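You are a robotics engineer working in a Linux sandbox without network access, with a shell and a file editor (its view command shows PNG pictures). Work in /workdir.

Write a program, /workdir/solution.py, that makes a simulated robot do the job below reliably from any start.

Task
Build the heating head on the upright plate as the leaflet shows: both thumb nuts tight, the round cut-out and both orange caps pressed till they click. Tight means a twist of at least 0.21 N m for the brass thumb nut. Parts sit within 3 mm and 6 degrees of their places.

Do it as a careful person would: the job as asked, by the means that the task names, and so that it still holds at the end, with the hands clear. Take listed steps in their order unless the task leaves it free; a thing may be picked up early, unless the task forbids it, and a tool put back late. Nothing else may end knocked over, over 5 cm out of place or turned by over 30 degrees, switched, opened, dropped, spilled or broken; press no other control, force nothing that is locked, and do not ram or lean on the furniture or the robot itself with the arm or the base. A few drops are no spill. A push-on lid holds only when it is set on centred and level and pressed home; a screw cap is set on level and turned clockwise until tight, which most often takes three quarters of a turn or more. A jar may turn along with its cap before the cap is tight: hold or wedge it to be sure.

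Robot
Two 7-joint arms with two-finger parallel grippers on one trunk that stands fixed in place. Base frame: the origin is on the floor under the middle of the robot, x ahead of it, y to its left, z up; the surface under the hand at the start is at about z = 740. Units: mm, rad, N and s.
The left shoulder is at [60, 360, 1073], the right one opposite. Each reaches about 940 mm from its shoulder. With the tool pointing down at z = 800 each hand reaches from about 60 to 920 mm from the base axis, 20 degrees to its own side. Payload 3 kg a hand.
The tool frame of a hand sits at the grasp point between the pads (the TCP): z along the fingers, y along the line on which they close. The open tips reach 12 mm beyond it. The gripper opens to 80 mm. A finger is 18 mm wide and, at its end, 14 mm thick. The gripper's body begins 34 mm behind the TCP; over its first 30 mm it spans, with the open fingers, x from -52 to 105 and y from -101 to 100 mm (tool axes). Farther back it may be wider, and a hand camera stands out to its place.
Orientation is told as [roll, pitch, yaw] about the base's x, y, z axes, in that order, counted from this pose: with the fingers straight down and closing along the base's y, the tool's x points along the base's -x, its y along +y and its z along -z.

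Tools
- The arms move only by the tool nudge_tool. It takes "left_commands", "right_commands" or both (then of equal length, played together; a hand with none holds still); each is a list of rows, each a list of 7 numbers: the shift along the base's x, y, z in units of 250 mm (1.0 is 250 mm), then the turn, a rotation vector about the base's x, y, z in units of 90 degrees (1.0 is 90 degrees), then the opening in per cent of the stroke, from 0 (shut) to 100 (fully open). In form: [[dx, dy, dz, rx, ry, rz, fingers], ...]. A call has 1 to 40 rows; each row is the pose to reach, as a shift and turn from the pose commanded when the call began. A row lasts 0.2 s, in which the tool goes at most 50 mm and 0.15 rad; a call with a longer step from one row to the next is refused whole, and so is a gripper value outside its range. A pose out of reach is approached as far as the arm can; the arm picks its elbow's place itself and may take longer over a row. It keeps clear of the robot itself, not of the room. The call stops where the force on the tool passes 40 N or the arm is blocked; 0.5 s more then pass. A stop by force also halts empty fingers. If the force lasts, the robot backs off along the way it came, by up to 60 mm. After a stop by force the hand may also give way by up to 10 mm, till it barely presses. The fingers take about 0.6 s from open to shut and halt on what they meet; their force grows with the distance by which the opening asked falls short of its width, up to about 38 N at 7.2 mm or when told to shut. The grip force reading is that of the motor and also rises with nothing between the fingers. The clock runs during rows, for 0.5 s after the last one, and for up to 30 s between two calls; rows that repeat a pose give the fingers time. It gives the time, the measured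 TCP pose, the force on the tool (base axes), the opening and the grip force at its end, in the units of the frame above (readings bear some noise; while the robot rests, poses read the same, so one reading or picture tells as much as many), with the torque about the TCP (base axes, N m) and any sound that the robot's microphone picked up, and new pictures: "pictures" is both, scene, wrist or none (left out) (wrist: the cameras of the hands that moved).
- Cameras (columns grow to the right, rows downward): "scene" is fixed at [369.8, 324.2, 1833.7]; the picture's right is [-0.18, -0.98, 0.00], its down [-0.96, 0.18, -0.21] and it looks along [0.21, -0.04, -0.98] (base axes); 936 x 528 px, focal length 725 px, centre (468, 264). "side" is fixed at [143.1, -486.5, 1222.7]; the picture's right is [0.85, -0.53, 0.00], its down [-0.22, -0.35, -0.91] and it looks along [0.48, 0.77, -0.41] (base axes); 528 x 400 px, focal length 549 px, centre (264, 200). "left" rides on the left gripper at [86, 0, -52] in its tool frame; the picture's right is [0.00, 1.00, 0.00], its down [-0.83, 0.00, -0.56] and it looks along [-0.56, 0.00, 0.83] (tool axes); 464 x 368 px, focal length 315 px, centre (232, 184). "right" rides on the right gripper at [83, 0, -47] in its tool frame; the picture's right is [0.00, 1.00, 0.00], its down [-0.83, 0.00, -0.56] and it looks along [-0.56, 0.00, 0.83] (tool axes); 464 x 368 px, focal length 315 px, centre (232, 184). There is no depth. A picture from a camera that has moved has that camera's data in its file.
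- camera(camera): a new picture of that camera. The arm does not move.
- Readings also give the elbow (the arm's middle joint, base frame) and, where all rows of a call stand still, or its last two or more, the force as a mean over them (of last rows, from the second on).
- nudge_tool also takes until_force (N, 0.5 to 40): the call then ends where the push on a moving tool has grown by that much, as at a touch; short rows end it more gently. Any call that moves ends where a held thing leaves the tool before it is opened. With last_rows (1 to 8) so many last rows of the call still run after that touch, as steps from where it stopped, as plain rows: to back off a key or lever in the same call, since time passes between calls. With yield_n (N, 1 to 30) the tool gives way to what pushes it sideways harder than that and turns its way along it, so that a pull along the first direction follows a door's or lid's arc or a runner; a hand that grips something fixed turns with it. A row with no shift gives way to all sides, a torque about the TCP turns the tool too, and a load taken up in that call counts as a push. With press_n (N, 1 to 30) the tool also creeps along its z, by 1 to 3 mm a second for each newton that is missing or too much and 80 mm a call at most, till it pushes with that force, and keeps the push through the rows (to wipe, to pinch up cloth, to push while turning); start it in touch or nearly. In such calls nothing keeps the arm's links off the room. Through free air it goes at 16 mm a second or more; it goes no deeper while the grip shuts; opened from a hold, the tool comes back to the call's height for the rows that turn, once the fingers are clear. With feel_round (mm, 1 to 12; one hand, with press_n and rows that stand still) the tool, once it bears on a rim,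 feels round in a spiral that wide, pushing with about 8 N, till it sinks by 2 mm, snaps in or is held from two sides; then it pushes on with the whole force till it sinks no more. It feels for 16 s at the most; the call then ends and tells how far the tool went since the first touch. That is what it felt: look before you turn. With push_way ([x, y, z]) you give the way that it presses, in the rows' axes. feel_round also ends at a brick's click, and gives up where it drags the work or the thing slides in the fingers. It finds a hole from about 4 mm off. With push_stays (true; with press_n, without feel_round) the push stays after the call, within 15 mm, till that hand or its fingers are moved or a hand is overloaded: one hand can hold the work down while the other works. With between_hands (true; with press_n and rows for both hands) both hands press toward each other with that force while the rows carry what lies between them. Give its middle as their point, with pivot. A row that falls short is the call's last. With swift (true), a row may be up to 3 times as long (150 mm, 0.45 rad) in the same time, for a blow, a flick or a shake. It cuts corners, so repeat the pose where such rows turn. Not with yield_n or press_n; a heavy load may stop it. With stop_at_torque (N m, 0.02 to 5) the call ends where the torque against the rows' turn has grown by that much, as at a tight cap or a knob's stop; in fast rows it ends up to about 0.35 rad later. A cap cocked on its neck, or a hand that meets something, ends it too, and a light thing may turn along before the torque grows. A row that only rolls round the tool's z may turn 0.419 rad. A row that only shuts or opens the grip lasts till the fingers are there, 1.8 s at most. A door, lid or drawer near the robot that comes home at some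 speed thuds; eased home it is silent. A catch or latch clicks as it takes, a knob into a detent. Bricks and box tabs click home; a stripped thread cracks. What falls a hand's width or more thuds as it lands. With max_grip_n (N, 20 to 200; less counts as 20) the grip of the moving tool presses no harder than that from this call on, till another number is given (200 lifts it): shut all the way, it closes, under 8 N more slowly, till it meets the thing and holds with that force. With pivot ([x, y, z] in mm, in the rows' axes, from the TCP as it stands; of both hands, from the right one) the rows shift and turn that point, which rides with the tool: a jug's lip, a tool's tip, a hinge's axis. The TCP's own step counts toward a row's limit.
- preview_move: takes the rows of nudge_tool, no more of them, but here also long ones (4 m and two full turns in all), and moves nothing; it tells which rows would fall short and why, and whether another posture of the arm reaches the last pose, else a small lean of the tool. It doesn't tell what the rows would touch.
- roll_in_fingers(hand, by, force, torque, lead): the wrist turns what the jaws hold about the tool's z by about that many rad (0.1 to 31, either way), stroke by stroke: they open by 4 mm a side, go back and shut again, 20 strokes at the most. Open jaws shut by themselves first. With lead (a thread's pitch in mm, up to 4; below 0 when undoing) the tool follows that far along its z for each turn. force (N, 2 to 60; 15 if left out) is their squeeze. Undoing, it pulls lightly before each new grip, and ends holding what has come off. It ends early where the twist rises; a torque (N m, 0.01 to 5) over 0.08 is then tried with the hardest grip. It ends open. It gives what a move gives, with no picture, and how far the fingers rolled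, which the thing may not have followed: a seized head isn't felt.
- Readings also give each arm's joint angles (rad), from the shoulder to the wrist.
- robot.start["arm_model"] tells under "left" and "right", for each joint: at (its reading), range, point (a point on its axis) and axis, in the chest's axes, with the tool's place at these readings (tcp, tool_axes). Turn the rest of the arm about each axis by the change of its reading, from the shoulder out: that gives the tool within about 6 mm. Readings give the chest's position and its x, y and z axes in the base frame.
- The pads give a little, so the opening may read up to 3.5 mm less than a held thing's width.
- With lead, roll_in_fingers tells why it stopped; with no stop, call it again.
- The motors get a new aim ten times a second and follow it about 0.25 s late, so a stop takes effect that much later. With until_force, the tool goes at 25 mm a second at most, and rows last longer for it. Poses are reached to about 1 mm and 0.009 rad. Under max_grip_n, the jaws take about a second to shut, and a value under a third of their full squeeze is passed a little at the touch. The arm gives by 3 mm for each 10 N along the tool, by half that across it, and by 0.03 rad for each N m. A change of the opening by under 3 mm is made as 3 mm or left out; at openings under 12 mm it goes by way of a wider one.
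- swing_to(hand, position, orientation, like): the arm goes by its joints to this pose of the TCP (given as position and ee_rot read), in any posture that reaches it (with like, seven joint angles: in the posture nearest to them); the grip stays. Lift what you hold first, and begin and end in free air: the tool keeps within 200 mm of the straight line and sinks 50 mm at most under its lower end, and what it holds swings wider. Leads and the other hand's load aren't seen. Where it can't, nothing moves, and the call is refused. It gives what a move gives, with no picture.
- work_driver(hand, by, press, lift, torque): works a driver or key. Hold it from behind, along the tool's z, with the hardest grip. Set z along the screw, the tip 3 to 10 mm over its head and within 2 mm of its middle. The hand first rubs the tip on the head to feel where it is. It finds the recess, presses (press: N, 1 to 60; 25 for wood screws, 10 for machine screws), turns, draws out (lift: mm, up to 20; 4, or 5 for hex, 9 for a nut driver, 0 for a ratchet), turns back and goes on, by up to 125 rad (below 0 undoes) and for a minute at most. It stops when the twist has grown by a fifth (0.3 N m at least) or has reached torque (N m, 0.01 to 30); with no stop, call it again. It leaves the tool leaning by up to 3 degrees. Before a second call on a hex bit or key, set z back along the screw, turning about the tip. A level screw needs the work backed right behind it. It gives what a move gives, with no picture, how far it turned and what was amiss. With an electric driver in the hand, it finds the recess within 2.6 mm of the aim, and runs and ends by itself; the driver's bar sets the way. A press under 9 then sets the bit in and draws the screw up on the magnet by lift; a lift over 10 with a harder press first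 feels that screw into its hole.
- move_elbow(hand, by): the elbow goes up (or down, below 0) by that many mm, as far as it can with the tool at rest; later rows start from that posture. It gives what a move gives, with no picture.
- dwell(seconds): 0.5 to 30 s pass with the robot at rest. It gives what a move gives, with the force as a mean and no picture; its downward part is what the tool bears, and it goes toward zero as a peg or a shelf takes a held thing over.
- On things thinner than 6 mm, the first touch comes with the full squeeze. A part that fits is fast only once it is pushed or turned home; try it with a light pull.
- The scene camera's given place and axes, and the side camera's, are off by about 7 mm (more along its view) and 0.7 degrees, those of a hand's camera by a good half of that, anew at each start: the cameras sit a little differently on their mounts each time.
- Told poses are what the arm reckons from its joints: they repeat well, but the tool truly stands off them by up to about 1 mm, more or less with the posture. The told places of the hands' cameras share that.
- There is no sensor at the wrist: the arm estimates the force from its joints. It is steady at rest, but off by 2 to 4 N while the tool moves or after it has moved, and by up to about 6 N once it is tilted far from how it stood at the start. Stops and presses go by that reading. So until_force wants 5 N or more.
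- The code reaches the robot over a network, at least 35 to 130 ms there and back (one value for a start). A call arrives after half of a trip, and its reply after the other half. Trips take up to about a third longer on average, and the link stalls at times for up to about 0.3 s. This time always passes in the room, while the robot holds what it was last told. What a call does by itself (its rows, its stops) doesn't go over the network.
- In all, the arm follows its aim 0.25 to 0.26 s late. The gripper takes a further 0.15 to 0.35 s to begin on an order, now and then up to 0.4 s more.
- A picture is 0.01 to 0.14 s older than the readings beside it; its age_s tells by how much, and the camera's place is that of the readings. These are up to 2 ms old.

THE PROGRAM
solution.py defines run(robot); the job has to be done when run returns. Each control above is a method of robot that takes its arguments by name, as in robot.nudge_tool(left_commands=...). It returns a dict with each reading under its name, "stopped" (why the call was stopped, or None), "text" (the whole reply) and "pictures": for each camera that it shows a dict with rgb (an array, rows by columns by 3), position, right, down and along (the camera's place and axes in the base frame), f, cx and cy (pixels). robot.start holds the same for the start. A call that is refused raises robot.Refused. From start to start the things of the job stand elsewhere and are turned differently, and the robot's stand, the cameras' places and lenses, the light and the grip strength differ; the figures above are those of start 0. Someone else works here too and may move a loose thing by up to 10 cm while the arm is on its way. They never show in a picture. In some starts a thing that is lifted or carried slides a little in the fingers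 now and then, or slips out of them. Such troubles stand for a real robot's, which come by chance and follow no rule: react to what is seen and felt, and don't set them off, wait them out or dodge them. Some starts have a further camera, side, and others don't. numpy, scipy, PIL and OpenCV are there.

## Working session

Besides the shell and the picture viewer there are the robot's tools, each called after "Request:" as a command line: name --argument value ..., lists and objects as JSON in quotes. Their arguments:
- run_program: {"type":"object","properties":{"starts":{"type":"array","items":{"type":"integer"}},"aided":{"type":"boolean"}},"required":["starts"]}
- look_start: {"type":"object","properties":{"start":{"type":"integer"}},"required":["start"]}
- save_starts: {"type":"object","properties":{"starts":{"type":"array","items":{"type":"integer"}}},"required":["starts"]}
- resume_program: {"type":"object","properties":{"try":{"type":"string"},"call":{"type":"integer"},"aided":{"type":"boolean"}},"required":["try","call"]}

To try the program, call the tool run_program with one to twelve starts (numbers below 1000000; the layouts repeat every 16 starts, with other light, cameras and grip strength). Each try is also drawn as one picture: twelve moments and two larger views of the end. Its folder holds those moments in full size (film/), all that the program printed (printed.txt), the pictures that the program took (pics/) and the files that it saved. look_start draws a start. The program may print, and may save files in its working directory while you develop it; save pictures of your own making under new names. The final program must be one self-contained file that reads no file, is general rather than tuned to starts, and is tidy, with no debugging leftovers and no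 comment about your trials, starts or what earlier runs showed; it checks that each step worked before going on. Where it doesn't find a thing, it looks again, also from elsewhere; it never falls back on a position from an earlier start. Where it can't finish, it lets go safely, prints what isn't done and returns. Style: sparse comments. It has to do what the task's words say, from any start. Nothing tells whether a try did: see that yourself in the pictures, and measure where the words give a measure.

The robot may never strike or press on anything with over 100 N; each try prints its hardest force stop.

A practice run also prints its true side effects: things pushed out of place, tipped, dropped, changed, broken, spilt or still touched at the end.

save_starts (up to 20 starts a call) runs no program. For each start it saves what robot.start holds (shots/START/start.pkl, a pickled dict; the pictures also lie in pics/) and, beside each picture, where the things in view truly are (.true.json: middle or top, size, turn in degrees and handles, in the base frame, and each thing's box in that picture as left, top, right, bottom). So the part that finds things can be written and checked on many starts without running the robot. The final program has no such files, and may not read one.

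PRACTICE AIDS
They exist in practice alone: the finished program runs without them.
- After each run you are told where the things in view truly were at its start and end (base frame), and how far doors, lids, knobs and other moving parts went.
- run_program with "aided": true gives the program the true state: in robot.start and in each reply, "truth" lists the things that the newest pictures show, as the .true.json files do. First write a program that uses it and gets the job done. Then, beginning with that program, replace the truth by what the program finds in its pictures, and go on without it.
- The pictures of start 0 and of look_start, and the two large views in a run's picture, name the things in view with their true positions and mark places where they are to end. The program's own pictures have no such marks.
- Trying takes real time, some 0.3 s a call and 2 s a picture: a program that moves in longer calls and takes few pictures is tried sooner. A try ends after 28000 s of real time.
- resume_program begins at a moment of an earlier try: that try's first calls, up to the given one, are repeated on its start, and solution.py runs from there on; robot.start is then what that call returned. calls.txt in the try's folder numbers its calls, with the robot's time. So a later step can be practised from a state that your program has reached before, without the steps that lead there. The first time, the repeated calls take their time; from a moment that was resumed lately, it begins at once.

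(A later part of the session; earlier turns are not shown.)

```bash
cd /workdir/src; cat e_scene.py; sed -n 95,274p c_sight.py
```

```text
# ---------------------------------------------------------------- finding things

FIXTURES, LARGE = ("leaflet", "stand", "rack", "board"), ("shield", "pad", "flange", "element")
SCORE = attrgetter("score")
SHOWS_AS = {"stand": "plate", "rack": "wood", "board": "wood", "element": "tube"}
STANDING, LYING, FREE = (15, 15, 0.3, 0.01, 0.01, 1), (15, 15, 0.6, 0.06, 0.06, 1), (15, 15, 6, 0.6, 0.6, 1)


def postures(name):
    """The ways a thing may rest: its turn, how deep it sits in a hole, and the spread of that pose."""
    def round_about(tilt, count, sink=0.0, spread=STANDING, span=2 * np.pi):
        return [(turn(Z, span * i / count) @ tilt, sink, spread) for i in range(count)]

    level, side, over = np.eye(4), turn(Y, 90 * DEG), turn(X, np.pi)
    if name == "leaflet":
        return round_about(turn(Z, -np.pi / 3), 5, span=2.6)
    if name in FIXTURES:
        return round_about(level, 12)
    if name in ("shield", "pad", "flange"):
        return round_about(level, 6, span=np.pi) + round_about(over, 6 * (name != "pad"), span=np.pi)
    if name == "element":
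        return round_about(level, 6, 30, LYING, np.pi) + round_about(side, 12, spread=LYING)
    if name == "tag":
        return round_about(level, 10) + [p for tilt in (over, turn(Y, 0.7), turn(Y, -0.7), turn(X, 0.9), turn(X, -0.9))
                                         for p in round_about(tilt, 10, spread=FREE)]
    if name == "washer":
        return round_about(level, 1) + round_about(turn(Y, 0.8), 6, spread=FREE)
    if name in EITHER_WAY_UP:
        return round_about(level, 1) + round_about(side, 4, spread=LYING, span=np.pi)
    sunk = {"bush": 8, "link": 20, "sensor": 28}
    return (round_about(level, 1) + round_about(over, 1) + round_about(side, 8, spread=LYING)
            + round_about(level, int(name in sunk), sunk.get(name), LYING))


class Search:
    """Looks in some views for what the known things leave unexplained."""

    def __init__(self, views, known):
        self.views, self.known, self.ground = views, list(known), Terrain(known)
        self.windows = [Window(view, (), self.known, detail=1) for view in views]

    def add(self, *things):
        self.known += things
        self.ground = Terrain(self.known)
        for window in self.windows:
            shown = list(filter(window.overlaps, things))
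            if shown:
                window.backdrop = -1, *window.draw(shown)[1:]

    def unexplained(self, window, name):
        number = CLASSES.index(SHOWS_AS.get(name, name))
        taken = cv2.dilate(KIN[number][window.backdrop[1] // 3].astype(np.uint8), np.ones((3, 3), np.uint8))
        seen = window.resemblance(number) * (1 - taken)
        return cv2.dilate(seen, np.ones((3, 3))) if name == "element" else seen

    def seeds(self, name, maps):
        """Places on the ground where a patch of that thing shows, the plainest first."""
        size, found = np.ptp(MESHES[name].corners, axis=0), []
        for window, seen in zip(self.windows, maps):
            count, patches, stats, middles = cv2.connectedComponentsWithStats((seen > 0.45).astype(np.uint8))
            camera, mass = window.view.camera(), ndimage.sum(seen ** 2, patches, range(count))
            for number in np.flatnonzero(stats[1:, cv2.CC_STAT_AREA] > 4) + 1:
                depths = np.arange(40, 700, 2.0)
                ray = apply(camera, np.outer(depths, [*(middles[number] - window.view.centre) / window.view.focal, 1]))
                hits = np.flatnonzero(ray[:, 2] < self.ground.heights(ray) + min(size[2] / 2, 16 if size[0] < 80 else 99))
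                if len(hits):
                    share = mass[number] * (depths[hits[0]] / window.view.focal) ** 2 / (size[0] * size[1])
                    found.append((min(share, 1) * mass[number] / stats[number, cv2.CC_STAT_AREA], ray[hits[0]]))
        return [point for worth, point in sorted(found, key=lambda f: -f[0]) if worth > 0.04]

    def support(self, name, maps, poses):
        """How much of a thing at each of these poses falls on what looks like it."""
        points, classes = MESHES[name].samples
        points = points[KIN[CLASSES.index(SHOWS_AS.get(name, name))][classes]]
        points, total = points @ poses[..., :3, :3].swapaxes(-1, -2) + poses[..., None, :3, 3], 0.0
        for window, seen in zip(self.windows, maps):
            inside, cells, depths = window.place(points)
            total += ((seen[cells] - 0.5) * inside * (window.backdrop[2][cells] * (depths - 3) < 1)).mean(-1)
        return total

    def guesses(self, name, maps, seed):
        """Rough poses near a seed, one for each likely posture, with their spreads."""
        shape, options = MESHES[name], postures(name)
        middle, reach = shape.corners.mean(0), shape.radius
        floor = TABLE if name in FIXTURES else float(self.ground.heights(seed))
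        turns = np.array([tilt @ pose(-middle) for tilt, _, _ in options])
        state = np.array([(*seed[:2], floor - sink - apply(frame, shape.triangles)[..., 2].min(), 0)
                          for frame, (_, sink, _) in zip(turns, options)])
        rounds = 5 + int(np.sqrt(reach))
        for scale in np.geomspace(1, 0.08, rounds):
            noise = RANDOM.normal(size=(len(state), 24, 4)) * (0.4 * reach + 3, 0.4 * reach + 3, 0, 0.3) * scale
            noise[:, 0] = 0
            tries = state[:, None] + noise
            poses = np.tile(np.eye(4), (*tries.shape[:2], 1, 1))
            poses[..., :3, 3] = tries[..., :3]
            poses[..., :3, :3] = Rotation.from_euler("z", tries[..., 3].ravel()).as_matrix().reshape(-1, 24, 3, 3)
            poses = poses @ turns[:, None]
            scores = self.support(name, maps, poses)
            best = np.arange(len(state)), scores.argmax(1)
            state = tries[best]
        scores, poses = scores[best], poses[best]
        order = np.argsort(-scores)[:11 if reach < 30 else 4]
        return [(Thing(name, poses[i]), options[i][2]) for i in order if scores[i] > max(0.05, 0.3 * scores.max())]

    def resolve(self, guesses, most=4):
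        """Fits the guesses to the views that show most of them, and gives the one that agrees best."""
        first = guesses[0][0]
        windows = windows_on([thing for thing, _ in guesses], self.views, self.known, detail=2)
        windows = sorted(windows, key=lambda window: -agreement(first, [window])[1])[:most]
        coarse = (6, 4, 3) if first.name in FIXTURES else (3,)
        for thing, spread in guesses:
            fit([thing], windows, spread, (*coarse, 2, 1.5, 1.2))
            thing.score = agreement(thing, windows)[0] - 0.04 * (spread == FREE)
        best = max((thing for thing, _ in guesses), key=SCORE)
        other = Thing(first.name, best.pose)
        if first.name in FIXTURES:
            other.move([0, 0, 0, 0, 0, np.pi * (first.name != "leaflet")])
        else:
            fit([other], windows, FREE, (2, 2, 1.5, 1.2, 1.2))
        other.score = agreement(other, windows)[0] - 0.04 * (first.name not in FIXTURES)
        return max(best, other, key=SCORE)

    def find(self, name, count=1):
        """Up to that many things of one kind, the best first."""
        maps, tried, found = [self.unexplained(window, name) for window in self.windows], [], []
        for seed in self.seeds(name, maps):
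            if len(tried) > 2 * count + 8 or sum(thing.score > 0.7 for thing in distinct(found)) >= count:
                break
            if all(norm((seed - point)[:2]) > 0.8 * MESHES[name].radius + 3 for point in tried):
                tried.append(seed)
                guesses = self.guesses(name, maps, seed)
                if guesses:
                    found.append(self.resolve(guesses))
                    tried += [found[-1].centre] * (found[-1].score > 0.5)
        margin = -150 if name == "leaflet" else -20
        return distinct(thing for thing in found if thing.score > 0.33 and on_worktop(thing.centre, margin)
                        and not self.printed(thing))[:count]

    def printed(self, thing):
        """Whether it is only a picture on the leaflet's face."""
        return thing.name in HOLDS and any(known.name == "leaflet" and (np.abs(
            apply(inverse(known.pose), thing.centre)[:2] - (85, 0)) < (70, 210)).all() for known in self.known)

    def find_parts(self):
        """All parts that show. The large ones come first, since small ones may lie on them."""
        parts = []
        for names in (LARGE, [name for name in HOLDS if name not in LARGE]):
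            found = distinct(thing for name in names for thing in self.find(name, 1 + (name not in LARGE)))
            self.add(*found)
            parts += found
        return parts

    def clutter(self, earlier=None):
        """The heights of whatever else stands about: carved out of the views, or out of an earlier map."""
        places = np.moveaxis(np.indices(CELLS // 5), 0, -1) * 5.0 + CORNER + 2
        solid = Terrain([thing for thing in self.known if thing.name in HOLDS]).heights(places, 5) <= TABLE
        heights = np.full(CELLS // 5, TABLE, np.float32)
        maps = [(cv2.dilate(window.likelihood(np.arange(len(CLASSES)) > 1), np.ones((2, 2))),
                 ndimage.maximum_filter(window.backdrop[2], 3)) for window in self.windows]
        for level in TABLE + np.cumsum(np.geomspace(3, 35, 22)):
            solid &= True if earlier is None else earlier > level
            points = np.column_stack([places[solid], np.full(solid.sum(), level)])
            odd, bare = np.zeros((2, len(points)))
            for window, (seen, drawn) in zip(self.windows, maps):
                inside, cells, depths = window.place(points)
                odd += inside & (drawn[cells] == 0) & (seen[cells] > 0.5)
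                bare += inside & (drawn[cells] * depths < 1) & (seen[cells] < 0.3)
            solid[solid] = odd >= np.maximum(3 * bare, 2 if earlier is None else 0)
            heights[solid] = level + 3
        return heights


def red_dot_seen(views, plate):
    """In about how many views the red dot shows where this pose of the plate has it."""
    dot = apply(plate, [RED_DOT])
    facing = [view for view in views if unit(dot[0] - view.camera()[:3, 3]) @ plate[:3, 0] > 0.15]
    return sum(sample(view.kinds[..., MARK], view.project(dot)[0])[0] / 255 for view in facing) + 0.25 * plate[0, 0]


def distinct(things):
    """The best one of each group of things that claim the same room."""
    kept = []
    for thing in sorted(things, key=SCORE, reverse=True):
        if not any(coincide(thing, other) for other in kept):
            kept.append(thing)
    return kept


def coincide(a, b):
    """Whether the middle of one thing lies in the box of the other."""
    return any((np.abs(apply(inverse(one.pose), other.centre) - one.shape.corners.mean(0))
                < np.ptp(one.shape.corners, axis=0) / 2 + 2).all() for one, other in ((a, b), (b, a)))
    def project(self, points, held=False):
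        """The cells that show these points, and their depths."""
        local = apply(inverse(self.camera(held)), points)
        return local[..., :2] / local[..., 2:].clip(5) * self.focal + self.centre, local[..., 2]

    def bounds(self, things, margin=0.0):
        corners = [apply(thing.pose, thing.shape.corners) for thing in things]
        cells = np.vstack([self.project(c, thing.held)[0] for c, thing in zip(corners, things)])
        return np.floor(cells.min(0) - margin).clip(0, self.size), np.ceil(cells.max(0) + margin).clip(0, self.size)


class Window:
    """The part of a view round some things (or all of it), with the other things drawn into it once."""

    def __init__(self, view, things, others, margin=10.0, detail=3):
        low, high = view.bounds(things, margin) if things else (np.zeros(2), view.size)
        self.view, self.low, self.cells = view, low, (high - low).astype(int)
        self.scale = int(np.clip(170 / np.sqrt(self.cells.prod() + 1), 1, detail))
        self.region = np.s_[int(low[1]):int(high[1]), int(low[0]):int(high[0])]
        self.maps, self.backdrop = {}, (-1, 0, 0.0)
        if self.cells.min() > 3:
            near = [other for other in [*others, view.fingers] if other not in things and self.overlaps(other)]
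            _, labels, nearness = self.draw(near)
            self.backdrop = -1, labels, nearness

    def overlaps(self, thing):
        low, high = self.view.bounds([thing])
        return (np.minimum(high, self.low + self.cells) > np.maximum(low, self.low)).all()

    def place(self, points):
        """Which of these points fall inside, the rows and columns of their cells, and their depths."""
        cells, depths = self.view.project(points)
        inside = ((cells > self.low) & (cells < self.low + self.cells - 1)).all(-1) & (depths > 20)
        column, row = np.moveaxis(((cells - self.low) * inside[..., None] + 0.5).astype(int), -1, 0)
        return inside, (row, column), depths

    def draw(self, things):
        """Per pixel: which of the things shows (-1 for none), the label and the inverse depth."""
        size = self.cells * self.scale
        if not things:
            return np.full(size[::-1], -1), np.zeros(size[::-1], int), np.zeros(size[::-1])
        mesh = join([thing.shape.at(self.view.to_camera(thing)) for thing in things])
        centre = (self.view.centre - self.low + 0.5) * self.scale - 0.5
        index, nearness = rasterize(mesh.triangles, self.view.focal * self.scale, centre, size)
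        owners = np.repeat(np.arange(len(things)), [len(thing.shape.labels) for thing in things])
        front = nearness > self.backdrop[2]
        return [np.where(front, new, old) for new, old in zip((owners[index], mesh.labels[index], nearness),
                                                              self.backdrop)]

    def likelihood(self, members, kind=None):
        """How likely each cell shows one of these classes, and that kind of surface if one is given."""
        key = members.tobytes(), kind
        if key not in self.maps:
            self.maps[key] = self.view.classes[self.region][..., members].sum(-1, np.float32) / 255
            if kind is not None:
                self.maps[key] *= self.view.kinds[self.region][..., kind] / np.float32(255)
        return self.maps[key]

    def resemblance(self, number):
        return 0.6 * self.likelihood(np.arange(len(CLASSES)) == number) + 0.4 * self.likelihood(KIN[number])

    def outline(self, things):
        """Points on the drawn edges: their things, cells, normals, depths and the labels on either side."""
        owners, labels, nearness = (a.ravel() for a in self.draw(things))
        width, height = self.cells * self.scale
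        keys, inner = owners * 100 + labels, np.zeros((height, width), bool)
        inner[3:-4, 3:-4] = True
        pairs = [np.flatnonzero((keys != np.roll(keys, -step)) & inner.ravel()) + [[0], [step]] for step in (1, width)]
        a, b = np.hstack(pairs)
        apart = np.abs(nearness[a] - nearness[b]) > (1 + 3 / (self.view.focal * self.scale * nearness[a] + 1e-9)
                                                     ) * nearness[a] * nearness[b]
        side_a, side_b = labels[a] % 3 == SIDE, labels[b] % 3 == SIDE
        first = np.where(apart | (side_a == side_b), nearness[a] > nearness[b], side_a) & (nearness[a] > 0)
        a, b = np.where(first, a, b), np.where(first, b, a)
        keep = np.flatnonzero((owners[a] >= 0) & (labels[a] != labels[b]) & (labels[a] > 2))
        keep = keep[::1 + len(keep) // (400 + 100 * len(things))]
        a, b = a[keep], b[keep]
        around = np.array([(i, j) for i in range(-2, 3) for j in range(-2, 3)])
        inside = keys[a[:, None] + around @ (1, width)] == keys[a, None]
        outside = keys[b[:, None] + around @ (1, width)] == keys[b, None]
        pixel_a, pixel_b = np.column_stack([a % width, a // width]), np.column_stack([b % width, b // width])
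        normals = (outside * 1.0 - inside) @ (around / (1 + 0.3 * (around ** 2).sum(1))[:, None]) + pixel_b - pixel_a
        normals /= np.linalg.norm(normals, axis=1, keepdims=True) + 1e-9
        cells = ((pixel_a + pixel_b) / 2 + 0.5) / self.scale - 0.5
        return owners[a], cells, normals, 1 / nearness[a], labels[a], labels[b]

    def search(self, cells, normals, inner, outer, reach):
        """How far along each normal the picture has that edge, and how plain it is there."""
        steps = np.linspace(-2 * reach, 2 * reach, 2 * int(2.5 * reach + 1) + 1)
        points = (cells[:, None] + normals[:, None] * steps[:, None]).clip(0, self.cells - 1)
        drops = np.zeros((len(cells), len(steps) - 1))
        for a, b in set(zip(inner, outer)):
            chosen, members = (inner == a) & (outer == b), KIN[a // 3]
            if a // 3 == b // 3:
                fall, rise = (np.diff(sample(self.likelihood(members, c % 3), points[chosen])) for c in (a, b))
                drops[chosen] = np.minimum(-fall, rise)
            else:
                members = np.arange(len(CLASSES)) == a // 3 if members[b // 3] else members
                drops[chosen] = -np.diff(sample(self.likelihood(members), points[chosen]))
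        places = (steps[1:] + steps[:-1]) / 2
        drops = drops.clip(0) * np.exp(-0.5 * (places / reach) ** 2)
        strength = drops.sum(1)
        return drops @ places / (strength + 1e-6), strength.clip(0, 1)

    def overlap(self, thing):
        """In cells: what is seen of the thing as drawn, what is drawn or seen, and what could be seen."""
        owners, labels, _ = self.draw([thing])
        shrink = partial(cv2.resize, dsize=self.cells, interpolation=cv2.INTER_AREA)
        common = either = 0.0
        for number in set(thing.shape.labels // 3) - {0}:
            drawn = shrink(np.float32((owners == 0) & (labels // 3 == number)))
            taken = shrink(np.float32((owners < 0) & (KIN[number][labels // 3] | (labels % 3 == MARK))))
            seen = self.resemblance(number)
            near = cv2.dilate(drawn, np.ones((9, 9), np.uint8)) * (1 - cv2.dilate(taken, np.ones((3, 3), np.uint8)))
            shared = np.minimum(drawn, seen)
            common, either = common + shared.sum(), either + (drawn + (seen - shared) * near).sum()
        kinds = np.dstack([shrink(np.float32((owners == 0) & (labels % 3 == kind))) for kind in range(3)])
        seen = self.view.kinds[self.region] / 255 * kinds.sum(2, keepdims=True)
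        shared = np.minimum(kinds, seen).sum((0, 1))
        return common, either, kinds.sum(), shared, np.maximum(kinds, seen).sum((0, 1))


def windows_on(things, views, others, **options):
    windows = [Window(view, things, others, **options) for view in views]
    return [window for window in windows if window.cells.min() > 3]


def agreement(thing, windows):
    """From 0 to 1, how well the pictures bear out a thing's pose; and how many cells of it they show."""
    if not windows:
        return 0.0, 0.0
    common, either, area, shared, kinds = (np.array(a) for a in zip(*[w.overlap(thing) for w in windows]))
    weight = 1 / np.sqrt(either + 20)
    shared, kinds = weight @ shared, weight @ kinds
    alike = (shared / (kinds + 1e-6)) @ np.sqrt(kinds) / (np.sqrt(kinds).sum() + 1e-6)
    return float(weight @ common / (weight @ either + 1e-6) * (0.5 + 0.5 * alike)), float(area.sum())


def fit(things, windows, spreads, reaches=(3, 2, 1.5, 1.2), mount_spread=None, play=0.4):
    """Moves the things, and the camera's mount if it has a spread, till their edges match the pictures.

    A spread tells how far a pose may be off, as shifts and turns along its frame's axes;
    `play` is how far the arm may be off its readings from one view to the next.
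    """
    movers = [*things, windows[0].view.mount] if windows else []
    spreads = np.vstack([np.broadcast_to(spreads, (len(things), 6)), mount_spread or [1e-6] * 6])
    stiffness, moved = 1 / spreads.ravel() ** 2, np.zeros(spreads.size)
    for reach in reaches if windows else ():
        matrix, vector = np.diag(stiffness), -stiffness * moved
        for window in windows:
            slopes, gaps = edge_equations(things, window, reach)
            whole = slopes.T @ np.column_stack([slopes, gaps])
            by_play = whole[:-3, -4:-1] @ inverse(whole[-3:, -4:-1] + np.eye(3) / play ** 2)
            whole = whole[:-3] - by_play @ whole[-3:]
            matrix, vector = matrix + whole[:, :-4], vector + whole[:, -1]
        step = np.linalg.solve(matrix, vector).reshape(-1, 6)
        step /= (np.linalg.norm(step[:, 3:], axis=1, keepdims=True) / 0.35).clip(1)
        moved += step.ravel()
        for mover, twist in zip(movers[:len(movers) - (mount_spread is None)], step):
            mover.move(twist)


def edge_equations(things, window, reach):
    """Weighted rows that tie the edges' gaps to moves of the things, of the mount and of the whole view."""
    view = window.view
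    owners, cells, normals, depths, inner, outer = window.outline(things)
    gaps, weight = window.search(cells, normals, inner, outer, reach)
    rays = np.column_stack([(cells + window.low - view.centre) / view.focal, np.ones(len(cells))])
    pulls = np.column_stack([normals, -(normals * rays[:, :2]).sum(1)]) * (view.focal / depths)[:, None]
    points, slopes = rays * depths[:, None], np.zeros((len(cells), 6 * len(things) + 9))
    for number, thing in enumerate(things):
        own, camera = owners == number, view.camera(thing.held)
        pull = pulls[own] @ camera[:3, :3].T
        slopes[own, 6 * number:6 * number + 6] = np.hstack([pull, np.cross(apply(camera, points[own]) - thing.centre,
                                                                           pull)])
        slopes[own, -3:] = 0 if thing.held else pull
        weight[own] *= min(1 / window.scale, 60 / (own.sum() + 1))
    slopes[:, -9:-3] = -np.hstack([pulls @ view.mount.pose[:3, :3].T, np.cross(points, pulls) @ view.mount.pose[:3, :3].T])
    scale = np.sqrt(weight / (1 + (2 * gaps / reach) ** 2)) / 0.5
    return slopes * scale[:, None], gaps * scale
```

```bash
cd /workdir/src; cat f_bench.py
```

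```text
# ---------------------------------------------------------------- the bench

UNSEEN, NEAR = 1002.0, 125.0
PARKED, HOME = tool_pose((300, -500, 1120)), tool_pose((450, 360, 1080))
MOUNT_SPREAD, ON_TABLE = (3, 3, 3, 0.015, 0.015, 0.015), (15, 15, 0.1, 0.001, 0.001, 1)
RESTING, NUDGED, SURE = (1.5, 1.5, 0.7, 0.04, 0.04, 0.05), (5, 5, 0.5, 0.02, 0.02, 0.2), 0.5


class Setback(Exception):
    """A move or a look did not work out; the step is worth another try."""


class Hopeless(Exception):
    """The job cannot go on."""


def worktop_grid(columns, rows):
    """Points spread over the worktop, in the order of a winding path."""
    xs, ys = (np.linspace(low, high, 2 * count + 1)[1::2] for low, high, count in zip(*WORKTOP, (columns, rows)))
    return [np.array([x, y, TABLE]) for i, x in enumerate(xs) for y in ys[::(-1) ** (i + 1)]]


class Bench:
    """The working arm, and what is known of the things on the table."""

    def __init__(self, robot):
        self.robot, self.arm = robot, Arm(robot, "left")
        chest = pose(robot.start["chest position"], np.transpose(robot.start["chest axes"]))
        self.kinematics = Kinematics(robot.start["arm_model"]["left"], chest)
        self.camera = Camera(self.picture(), self.arm.pose)
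        self.fixtures, self.head, self.loose, self.held = [], [], [], None
        self.clutter, self.caution, self.plate_rest, self.last_places = UNSEEN, 0.0, None, {}

    @property
    def things(self):
        return self.fixtures + self.head + self.loose

    @property
    def lowest(self):
        """The height that clears any loose part, should one stand where it isn't expected."""
        tall_one = [thing.score for thing in [*self.things, *filter(None, [self.held])] if thing.name == "element"]
        return TABLE + (55 if max(tall_one, default=0) > SURE else 135) + self.caution

    def named(self, name):
        return [thing for thing in self.things if thing.name == name]

    def terrain(self, *without):
        return Terrain([thing for thing in self.things if thing not in without], self.clutter)

    # ------------------------------------------------------------ moving

    def check_grip(self, stopped=None):
        if self.held and ("left the tool" in str(stopped) or self.arm.width < 0.4 * self.held.gripped):
            name, self.held = self.held.name, None
            self.last_places[name] = self.arm.position
            raise Setback(f"the {name} slipped out of the fingers")

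    def move(self, *waypoints, **options):
        """Tells why the move ended early, if it did. A part that leaves the hand is a setback."""
        stopped = self.arm.move(*waypoints, **options)
        self.check_grip(stopped)
        return stopped

    def load(self):
        """Points round the held part, in the tool frame."""
        return apply(self.held.pose, surface(*self.held.shape.corners[[0, -1]], 6)) if self.held else np.zeros((1, 3))

    def route(self, goal, terrain):
        arm = self.arm
        return plan_route(arm.aim, arm.joints, goal, terrain, self.lowest, self.kinematics,
                          max(arm.opening, arm.width), self.load())

    def travel(self, goal, *onward):
        """Goes over everything to a pose in free air, with the elbow set for the poses that follow."""
        terrain = self.terrain()
        for attempt in range(2):
            if attempt:
                self.move(*self.route(HOME, terrain))
                self.arm.swing(self.arm.aim, self.kinematics.solve(self.arm.aim)[0][0])
            route = self.route(goal, terrain)
            landing = [raised(goal, 10)] if route[-1][2, 3] > goal[2, 3] + 20 else []
            stopped = self.move(*route) or self.set_elbow(np.array([goal, *onward]), terrain)
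            stopped = stopped or self.move(*landing, goal, rest=1)
            if stopped == "off course" and gap(self.arm.pose, goal)[0] < 6:
                stopped = self.move(goal, rest=1)
            if stopped != "off course":
                break
        if stopped:
            self.caution = min(self.caution + 30, 90)
            self.move(pose(25 * unit(route[0][:3, 3] - self.arm.position) + 10 * Z) @ self.arm.aim, step=8)
            raise Setback("the arm was stopped on its way")

    def cleared(self, tool, terrain):
        """The pose raised till the hand and its load have room."""
        lift = max(terrain.hand_lift(tool[None], self.arm.width, 0, 8, 8)[0], terrain.lift(tool[None], self.load(), 8)[0] + 8)
        return raised(tool, max(lift, 0))

    def set_elbow(self, tools, terrain):
        """Swivels the elbow in small steps, with the tool at rest, till the arm has room at these poses."""
        here, swivels = self.arm.aim, np.array([self.arm.joints[2], *SWIVELS])
        costs = strain(np.tile(tools, (len(swivels), 1, 1)), terrain, self.kinematics, swivels.repeat(len(tools)))
        costs = costs.reshape(len(swivels), -1).max(1) - (swivels == swivels[0])
        now, best = swivels[0], swivels[costs.argmin()]
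        for swivel in np.linspace(now, best, 1 + int(np.ceil(abs(best - now) / 0.3)))[1:]:
            joints, room = self.kinematics.solve(here, swivel)
            if room[0] <= 0 or np.abs(joints - self.arm.joints).max() > 0.9 or not self.arm.swing(here, joints[0]):
                return "off course"
        return None

    def lower(self, goal, step=2.5):
        """Goes gently to a pose or to the first touch, and tells how far short it stopped."""
        self.move(goal, step=step, until_force=6)
        return self.arm.position[2] - goal[2, 3]

    def withdraw(self):
        """Rises till the fingers are free to open and shut."""
        lift = self.terrain().hand_lift(self.arm.aim[None], 0, 40, 6, 8)[0]
        self.move(*[raised(self.arm.aim, height) for height in (4, 12, 25, max(lift, 45))], rest=1)

    # ------------------------------------------------------------ looking

    def picture(self):
        return self.robot.camera(camera="left")["pictures"]["left"]

    def look(self):
        return View(self.picture(), self.arm.pose, self.arm.width, self.camera)

    def go_to_see(self, target, distance, earlier=()):
        terrain = self.terrain()
        tool = plan_view(target, distance, terrain, self.lowest, self.kinematics, self.camera.pose, self.arm.aim,
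                         [view.camera()[:3, 3] for view in earlier])
        if tool is not None:
            with suppress(Setback):
                self.travel(tool)
                return True
        return False

    def look_at(self, target, distance, count, earlier=()):
        """Views of a point from different sides."""
        views = []
        for _ in range(count):
            if self.go_to_see(target, distance, [*earlier, *views]):
                views.append(self.look())
        return views

    def survey(self, distance, needed):
        """Finds the fixtures, measures how the camera sits on the hand, and lists the loose parts."""
        self.fixtures, self.head, self.loose, self.clutter = [], [], [], UNSEEN
        shots = []
        for target in worktop_grid(3, 5):
            self.go_to_see(target, distance)
            shots.append((self.picture(), self.arm.pose, self.arm.width))
        self.camera.balance([picture for picture, _, _ in shots])
        views = [View(*shot, self.camera) for shot in shots]
        self.find_fixtures(views, ("stand",))
        self.clutter = Search(views, self.fixtures).clutter().clip(TABLE + 130)
        close = self.look_at(self.named("stand")[0].pose[:3, 3] + PLATE_HEIGHT * Z, 190, 5)
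        views += close
        self.find_fixtures(views, needed)
        stand = self.named("stand")[0]
        self.fixtures.remove(stand)
        self.fixtures.append(Thing("holder", stand.pose))
        either_way = [stand.pose @ shift(z=PLATE_HEIGHT) @ turn(Z, angle) for angle in (0, np.pi)]
        self.head = [Thing("plate", max(either_way, key=partial(red_dot_seen, views)))]
        fit(self.head, windows_on(self.head, close, self.things), (2, 2, 0.5, 0.005, 0.02, 0.02))
        self.plate_rest = self.head[0].pose
        search = Search(views, self.things)
        self.loose = search.find_parts()
        self.clutter = search.clutter()

    def find_fixtures(self, views, needed):
        search = Search(views, [])
        for name in FIXTURES:
            search.add(*search.find(name))
        self.fixtures = search.known
        if not all(self.named(name) for name in needed):
            raise Setback("a fixture was not found")
        for _ in range(2):
            for thing in self.fixtures:
                thing.pose = shift(*thing.pose[:2, 3], TABLE) @ turn(Z, heading(thing.pose[:3, 0]))
            fit(self.fixtures, windows_on(self.fixtures, views, [], detail=1), ON_TABLE, mount_spread=MOUNT_SPREAD)

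    def still_there(self, part, views):
        """False if the views show that a part has gone; one that was only nudged is followed."""
        windows = windows_on([part], views, self.things, detail=2)
        (score, area), usual = agreement(part, windows), min(part.score, 0.7)
        if area < 60 or score > 0.8 * usual:
            return True
        before = part.pose
        fit([part], windows, NUDGED, (4, 3, 2, 1.5))
        if agreement(part, windows)[0] > max(score + 0.1, 0.8 * usual):
            return True
        part.pose = before
        return score > 0.45 * usual

    def review(self, views, doubted=None):
        """Brings the list of loose parts into line with these views."""
        gone = []
        for part in self.loose:
            if part is doubted or not self.still_there(part, views):
                gone.append(part)
        self.loose = [part for part in self.loose if part not in gone]
        search = Search(views, self.things)
        found = search.find_parts()
        self.loose, self.clutter = self.loose + found, search.clutter(self.clutter)
        for part in gone:
            again = [new for new in found if new.name == part.name and norm(new.centre - part.centre) < 30]
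            if again:
                again[0].shunned = part.shunned
            elif part.score > SURE:
                self.last_places[part.name] = part.centre

    def inspect(self, guess, name, least=SURE):
        """Looks closely at what may be a part of that kind; if it is one, gives it with those views."""
        views = self.look_at(guess.centre, NEAR + 1.2 * guess.shape.radius, 2)
        self.review(views, guess)
        for part in self.loose:
            if part.name == name and norm(part.centre - guess.centre) < 30 and part.score > least:
                return part, views
        return None

    def confirm(self, name, refuted, least):
        """Inspects the likely parts of a kind, then doubtful look-alikes, till one is borne out."""
        def looks(part, radius=12):
            return sum(norm(part.centre - place) < radius for place in refuted)

        for _ in range(6):
            guesses = [part for part in self.loose if part.name == name and looks(part) < 2
                       or alike(part.name, name) and part.score < 0.7 and not looks(part)]
            if not guesses:
                break
            guess = max(guesses, key=lambda part: (part.name == name, part.score - 0.1 * len(part.shunned)))
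            found = self.inspect(guess, name, least - 0.1 * bool(looks(guess, 5)))
            if found:
                return found
            refuted.append(guess.centre)
        return None

    def locate(self, name):
        """A loose part and close views of it. One that is missing is looked for, first where it was last."""
        for grid, distance, least in ((worktop_grid(4, 7), 260, SURE), (worktop_grid(5, 10), 190, SURE - 0.05)):
            refuted, views = [], []
            found = self.confirm(name, refuted, least)
            while grid and not found:
                last = self.last_places.get(name, self.head[0].centre)
                grid.sort(key=lambda point: -norm((point - last)[:2]) - norm((point - self.arm.position)[:2]) / 2)
                views = views[-2:] + self.look_at(grid.pop(), distance, 1, views[-2:])
                self.review(views)
                found = self.confirm(name, refuted, least)
            if found:
                return found
        raise Hopeless(f"the {name} was not found")

    def sight_head(self, views, guide):
        """Measures the plate together with all that is on it, then one piece on its own."""
        others = [*self.things, *filter(None, [self.held])]
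        whole = Thing("head", self.plate_rest, shape=join([piece.shape.at(piece.place) for piece in self.head]))
        fit([whole], windows_on([whole], views, [other for other in others if other not in self.head], detail=2),
            (1.5, 1.5, 0.5, 0.004, 0.015, 0.015))
        for piece in self.head:
            piece.pose = whole.pose @ piece.place
        self.plate_rest = blend(self.plate_rest, whole.pose, 0.3)
        fit([guide], windows_on([guide], views, others), (0.7, 0.7, 0.3, 0.01, 0.02, 0.01), (2, 1.5, 1.2))

    def sight_held(self, view, gain=0.05):
        """Follows the held part if it has slid down or swung about the jaws, so that a new pose fits better."""
        part = self.held
        spread = (*(0.4 + 3 * np.abs(view.tool[2, :3]) * (1, 0, 1)), 0.01, 0.06, 0.01)
        windows = windows_on([part], [view], self.things, margin=16)
        before, part.score = part.pose, agreement(part, windows)[0]
        fit([part], windows, spread, (4, 3, 2, 1.5, 1.2))
        score = agreement(part, windows)[0]
        if score > part.score + gain:
            part.score = score
        else:
            part.pose = before
```

```bash
cd /workdir/src; cat g_job.py
```

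```text
# ---------------------------------------------------------------- the job

@dataclass
class Step:
    """Where a part goes, in the plate's frame. It meets its guide at the height `entry`,
    and may be let go at most `fall` above its seat; below 0, the fingers need that much room to press it in."""
    name: str
    seat: tuple
    entry: float
    guide: str
    fall: float


def pair(name, y, z, *rest):
    return [Step(name, (0, side * y, z), *rest) for side in (1, -1)]


STEPS = [
    Step("element", (0, 0, -61), 0, "plate", 10),
    Step("link", (0, WELL, -22), 0, "plate", 16), Step("sensor", (0, -WELL, -30), 0, "plate", 20),
    *pair("bead", PIN, 3, 59, "element", 35), *pair("spacer", STUD, 0, 48, "plate", 25),
    Step("shield", (0, 0, 8), 49, "plate", 12), Step("pad", (0, 0, 20), 59, "plate", 10),
    Step("flange", (0, 0, 30), 59, "plate", 10),
    Step("tag", (0, STUD, 40), 48, "plate", 4), Step("washer", (0, -STUD, 40), 48, "plate", 4),
    *pair("nut", STUD, 42, 48, "plate", 5), Step("cutout", (0, 0, 36), 40, "flange", -1.5),
    *pair("bush", PIN, 32, 59, "element", 16), *pair("cap", PIN, 52, 59, "element", -1),
]
RACK_STEPS = {name: Step(name, seat, 34, "rack", 12)
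              for name, seat in (("element", (30, 0, 4)), ("link", (-28, 22, 14)), ("sensor", (-28, 62, 6)))}
STROKE, THREAD_PITCH, TWISTS, HARDEST_PRESS = 1.6, 1.0, (0.3, 0.23), 28.0


class Job(Bench):
    """Takes the parts and puts them in their places."""
    spare_moves = 10

    def shut_in(self, part):
        """Whether the finished head would make it much harder to take this part."""
        head = Thing("head", self.plate_rest, shape=prism(rectangle(34, 80), 0, 68, "plate"))
        later = plan_grasp(part, Terrain([*self.fixtures, head], self.clutter), self.kinematics)
        return not later or bool(plan_grasp(part, self.terrain(part), self.kinematics, later.cost - 4))

    def next_part(self, step):
        """The step's part and views of it; but first any part that has to be moved to an open place."""
        stuck = [part for part in self.loose if part.name == step.name and len(part.shunned) > 1]

        def must_move(part):
            return step.name == "shield" and self.shut_in(part) or any(
                0 < norm(own.centre - part.centre) < own.shape.radius + part.shape.radius + 30 for own in stuck)

        for guess in list(self.loose):
            if self.spare_moves and guess in self.loose and guess.score > SURE and must_move(guess):
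                self.spare_moves -= 1
                found = self.inspect(guess, guess.name)
                if found and must_move(found[0]):
                    return found
        return self.locate(step.name)

    def pick(self, part, views):
        arm, name = self.arm, part.name
        for _ in range(3):
            grasp = plan_grasp(part, self.terrain(part), self.kinematics)
            if not grasp:
                return self.drag(part)
            arm.opening, planned = grasp.opening, part.pose
            part.shunned.append(grasp.tool)
            self.travel(self.cleared(raised(grasp.tool, 30), self.terrain()), grasp.tool)
            part.shunned.pop()
            views.append(self.look())
            if not self.still_there(part, views[-1:]):
                self.review(views[-1:], part)
                raise Setback(f"the {name} is no longer where it was")
            views = views[-1:] if norm(part.centre - Thing(name, planned).centre) > 1 else views
            fit([part], windows_on([part], views, self.things), RESTING, (2, 1.5, 1.2))
            moved = part.centre - Thing(name, planned).centre
            if norm(moved) < 2.5:
                return self.seize(part, pose(moved) @ grasp.tool, grasp)
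        raise Setback(f"the {name} could not be measured")

    def seize(self, part, tool, grasp):
        arm = self.arm
        part.shunned.append(tool)
        self.move(raised(tool, 22))
        if self.lower(tool) > 2.5:
            raise Setback(f"the fingers met something on their way to the {part.name}")
        arm.grip(0)
        if arm.width < 1:
            arm.grip(grasp.opening)
            raise Setback(f"the fingers missed the {part.name}")
        self.loose.remove(part)
        self.held, part.held, part.gripped = part, True, arm.width
        part.firm = grasp.firm and -4.5 < arm.width - HOLDS[part.name].width < 1.5
        part.pose = inverse(arm.pose) @ part.pose
        if part.firm:
            part.pose = squared_up(part.name, part.pose)
        if part.name in EITHER_WAY_UP and part.pose[2, 2] > 0:
            part.move(np.r_[0, 0, 0, np.pi * part.pose[:3, 1]])
        self.move(raised(arm.aim, 6), self.cleared(raised(arm.aim, 30), self.terrain()), step=8, rest=1)
        self.sight_held(self.look(), 0.0)

    def drag(self, part):
        """Slides a part out from where the hand has no room, under the shut fingertips."""
        path = plan_drag(part, self.terrain(part), self.kinematics)
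        if path is None:
            part.shunned.append(self.arm.aim)
            raise Setback(f"there is no room to take the {part.name}")
        self.arm.opening, travel = 0, path[-1] @ inverse(path[0])
        self.travel(raised(path[0], 15), *path)
        self.lower(raised(path[0], -4), 1.5)
        self.move(travel @ self.arm.aim, step=6, press_n=7, push_way=[0, 0, -1])
        part.pose = travel @ part.pose
        self.withdraw()
        self.arm.opening = FULL_OPENING / 2

    def let_go(self, opening):
        part, self.held = self.held, None
        part.pose, part.held = self.arm.pose @ part.pose, False
        self.arm.grip(min(opening, FULL_OPENING))
        self.withdraw()

    def set_down(self, use_rack):
        """Puts the held part where it can be taken afresh; a slender one goes into the rack if it can."""
        part, step = self.held, RACK_STEPS.get(self.held.name)
        place = self.choose_place(step) if use_rack and step and self.named("rack") else None
        if place is not None:
            self.insert(step, place)
        else:
            release = plan_set_down(part, self.arm.aim, self.terrain(), self.kinematics)
            if not release:
                raise Hopeless(f"there is no room to put the {part.name} down")
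            self.travel(raised(release.tool, 15), release.tool)
            self.lower(raised(release.tool, -0.7), 2)
            self.let_go(release.opening)
        part.score, part.shunned = 1.0, []
        self.loose.append(part)

    def guide_frame(self, step):
        """The frame of the step's seat, as its guide tells it."""
        guide = self.named(step.guide)[0]
        return guide.pose @ inverse(guide.place)

    def choose_place(self, step):
        """The seat, turned so that the hand has most room; None if the part must be taken afresh."""
        part, frame = self.held, self.guide_frame(step)
        lean = angle_between(part.pose[:3, 2], -Z)
        if not part.firm or lean > (65 * DEG if part.name in RACK_STEPS else HOLDS[part.name].lean + 8 * DEG):
            return None
        spins = [0] if part.name == "tag" else [0, 180] if part.name in LARGE else range(0, 360, 6)
        places = np.array([pose(step.seat) @ turn(Z, angle * DEG) for angle in spins])
        joints = self.kinematics.solve(frame @ places @ inverse(part.pose))[0]
        if part.name == "nut":
            costs = 10 * np.abs(joints[:, 6] - self.kinematics.high[6] + 0.42)
        else:
            costs = 0.1 * np.abs(joints[:, 6] - self.arm.joints[6])
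        release = plan_release(part, frame @ places, self.terrain(), self.kinematics, step.fall, costs)
        if not release:
            return None
        return min(places, key=lambda place: gap(frame @ place, release.tool @ part.pose)[1])

    def insert(self, step, place):
        """Brings the held part over its guide by sight, fits it and lets it go; tells whether it was felt to be fast."""
        part, guide, views = self.held, self.named(step.guide)[0], []

        def tool_at(height):
            return self.guide_frame(step) @ shift(z=height - step.seat[2]) @ place @ inverse(part.pose)

        hover = tool_at(step.entry + 25)
        aside = unit(hover[:3, 1] * (1, 1, 0)) * (part.gripped / 2 + 32) * (-1 if hover[0, 1] > 0 else 1)
        self.travel(self.cleared(pose(aside) @ hover, self.terrain()))
        for attempt in range(4):
            views = views[:1] + [self.look()]
            self.sight_held(views[-1])
            self.sight_head(views, guide)
            distance, angle = gap(self.arm.aim, tool_at(step.entry + 8))
            if attempt and distance < 3 and angle < 4 * DEG:
                break
            self.travel(tool_at(step.entry + 8))
        release = plan_release(part, [self.guide_frame(step) @ place], self.terrain(), self.kinematics, step.fall + 1)
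        if not release or part.score < 0.25:
            part.firm = False
            raise Setback(f"the {part.name} has shifted in the fingers")
        self.move(tool_at(step.entry + 6))
        fit_in = {"nut": self.screw, "cutout": self.click, "cap": self.click}.get(part.name, self.slide_in)
        fast = fit_in(tool_at(step.entry - 1) if part.name == "nut" else release.tool)
        self.let_go(release.opening)
        part.place, part.pose = place, self.guide_frame(step) @ place
        return fast

    def feel_for_hole(self, force, radius):
        self.move(self.arm.aim, rest=3, press_n=force, feel_round=radius, push_way=[0, 0, -1])

    def slide_in(self, tool):
        if self.lower(tool) > 2.5:
            self.feel_for_hole(6, 4)
            if self.lower(raised(self.arm.aim, tool[2, 3] - self.arm.aim[2, 3])) > 3:
                raise Setback(f"the {self.held.name} did not go in")
        return False

    def click(self, tool):
        """Presses the held part down a millimetre at a time, till it is heard to snap in."""
        arm = self.arm
        arm.sounds, idle = "", arm.force[2]
        self.lower(tool, 1.5)
        while "snap" not in arm.sounds and arm.force[2] - idle < HARDEST_PRESS and arm.position[2] > tool[2, 3] - 3:
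            self.move(raised(arm.aim, -1))
        if "snap" not in arm.sounds:
            self.move(raised(arm.pose, 1))
            self.feel_for_hole(22, 3)
        if "snap" not in arm.sounds:
            raise Setback(f"the {self.held.name} did not click")
        self.move(raised(arm.aim, -1))
        self.move(arm.pose)
        return True

    def screw(self, tool):
        """Starts the held nut on its stud and rolls it till it is tight; the open fingers never pass the pins."""
        arm, nut, plate = self.arm, self.held, self.head[0].pose
        if not 0.3 < self.lower(raised(tool, -3), 1.5) < 6.5:
            raise Setback("the nut missed its stud")
        axis, yaw = (arm.aim @ nut.pose)[:3, 3] * (1, 1, 0), heading(arm.aim[:3, 1]) - np.pi / 2
        run_in = (yaw - heading(plate[:3, 0]) - np.pi / 2 - STROKE / 2 - 0.2) % np.pi + 0.2
        sweep = np.array([tool_pose(axis + Z * (plate[2, 3] + 50.5 + TIP), yaw - run_in - angle)
                          for angle in np.linspace(0, STROKE, 9)])
        start, stalls = raised(sweep[0], self.terrain().hand_lift(sweep, 28, 7, 1, 3).max().clip(0, 2.5)), 0
        self.move(*[pose(axis - 0.4 * angle * Z) @ turn(Z, -angle) @ pose(-axis) @ arm.aim
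                    for angle in np.arange(0, run_in + STROKE, 0.125)])
        for stroke in range(36):
            if arm.width < nut.gripped + 8:
                arm.grip(nut.gripped + 14)
                arm.move(raised(arm.aim, 5), rest=1)
                arm.aim = arm.pose
            if arm.move(raised(start, 2), start):
                arm.move(raised(arm.pose, 12), raised(start, 12), start, step=6)
            arm.grip(0)
            self.check_grip()
            stalls = stalls + 1 if arm.roll(STROKE, THREAD_PITCH, np.interp(stroke, (24, 32), TWISTS)) else 0
            if stalls == 2:
                return True
        return False

    def verify(self, part):
        """Makes sure by sight that a part that was let go sits in its seat."""
        views = []
        for attempt in range(3):
            views += self.look_at(part.centre, NEAR + 1.2 * part.shape.radius, 2, views) if attempt else [self.look()]
            self.head.append(part)
            self.sight_head(views, self.head[0])
            self.head.remove(part)
            seat, windows = part.pose, windows_on([part], views[-2:], self.things)
            fit([part], windows, (0.7, 0.7, 3, 0.03, 0.03, 0.05), (4, 3, 2, 1.5, 1.2))
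            part.score, area = agreement(part, windows)
            if part.score > 0.45 - 0.05 * attempt and area > 30 and gap(part.pose, seat)[0] < 3:
                return
        self.last_places[part.name] = part.centre
        self.review(views)
        raise Setback(f"the {part.name} is not in its seat")

    def do(self, step):
        """Tries a step till its part is seen, felt or heard to sit; one that will not go in is taken afresh."""
        failures, reason = 0, f"no way was found to hold the {step.name} for its place"
        for _ in range(30):
            try:
                part = self.held
                if not part:
                    failures = 0
                    self.pick(*self.next_part(step))
                    continue
                place = self.choose_place(step) if part.name == step.name and failures < 2 else None
                if place is None:
                    self.set_down(use_rack=failures < 4)
                    continue
                if not self.insert(step, place):
                    self.verify(part)
                part.score = 1.0
                return self.head.append(part)
            except Setback as setback:
                failures, reason = failures + 1, setback
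                with suppress(Setback):
                    self.withdraw()
        raise Hopeless(reason)

    def prepare(self):
        """Parks the other arm and surveys the table, from another height if a fixture does not show."""
        other = Arm(self.robot, "right")
        if other.move(PARKED) and not other.swing(PARKED, other.joints):
            raise Hopeless("the right arm could not be parked")
        self.arm.opening = FULL_OPENING / 2
        for distance, needed in ((380, FIXTURES), (310, FIXTURES), (430, ("stand",))):
            with suppress(Setback):
                return self.survey(distance, needed)
        raise Hopeless("the upright plate was not found")

    def retire(self):
        """Puts down whatever is still held and takes the hand away."""
        with suppress(Setback, Hopeless):
            if self.held:
                self.set_down(use_rack=False)
        with suppress(Setback):
            if self.held:
                self.lower(raised(self.arm.aim, TABLE - self.arm.aim[2, 3]))
                self.let_go(self.arm.width + 8)
        with suppress(Setback):
            self.travel(HOME)


def run(robot):
    job, remaining = Job(robot), list(STEPS)
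    try:
        job.prepare()
        while remaining:
            job.do(remaining[0])
            del remaining[0]
    except (Hopeless, robot.Refused) as reason:
        print(f"Stopped: {reason}. Not fitted: {', '.join(step.name for step in remaining)}.")
    with suppress(robot.Refused):
        job.retire()
```

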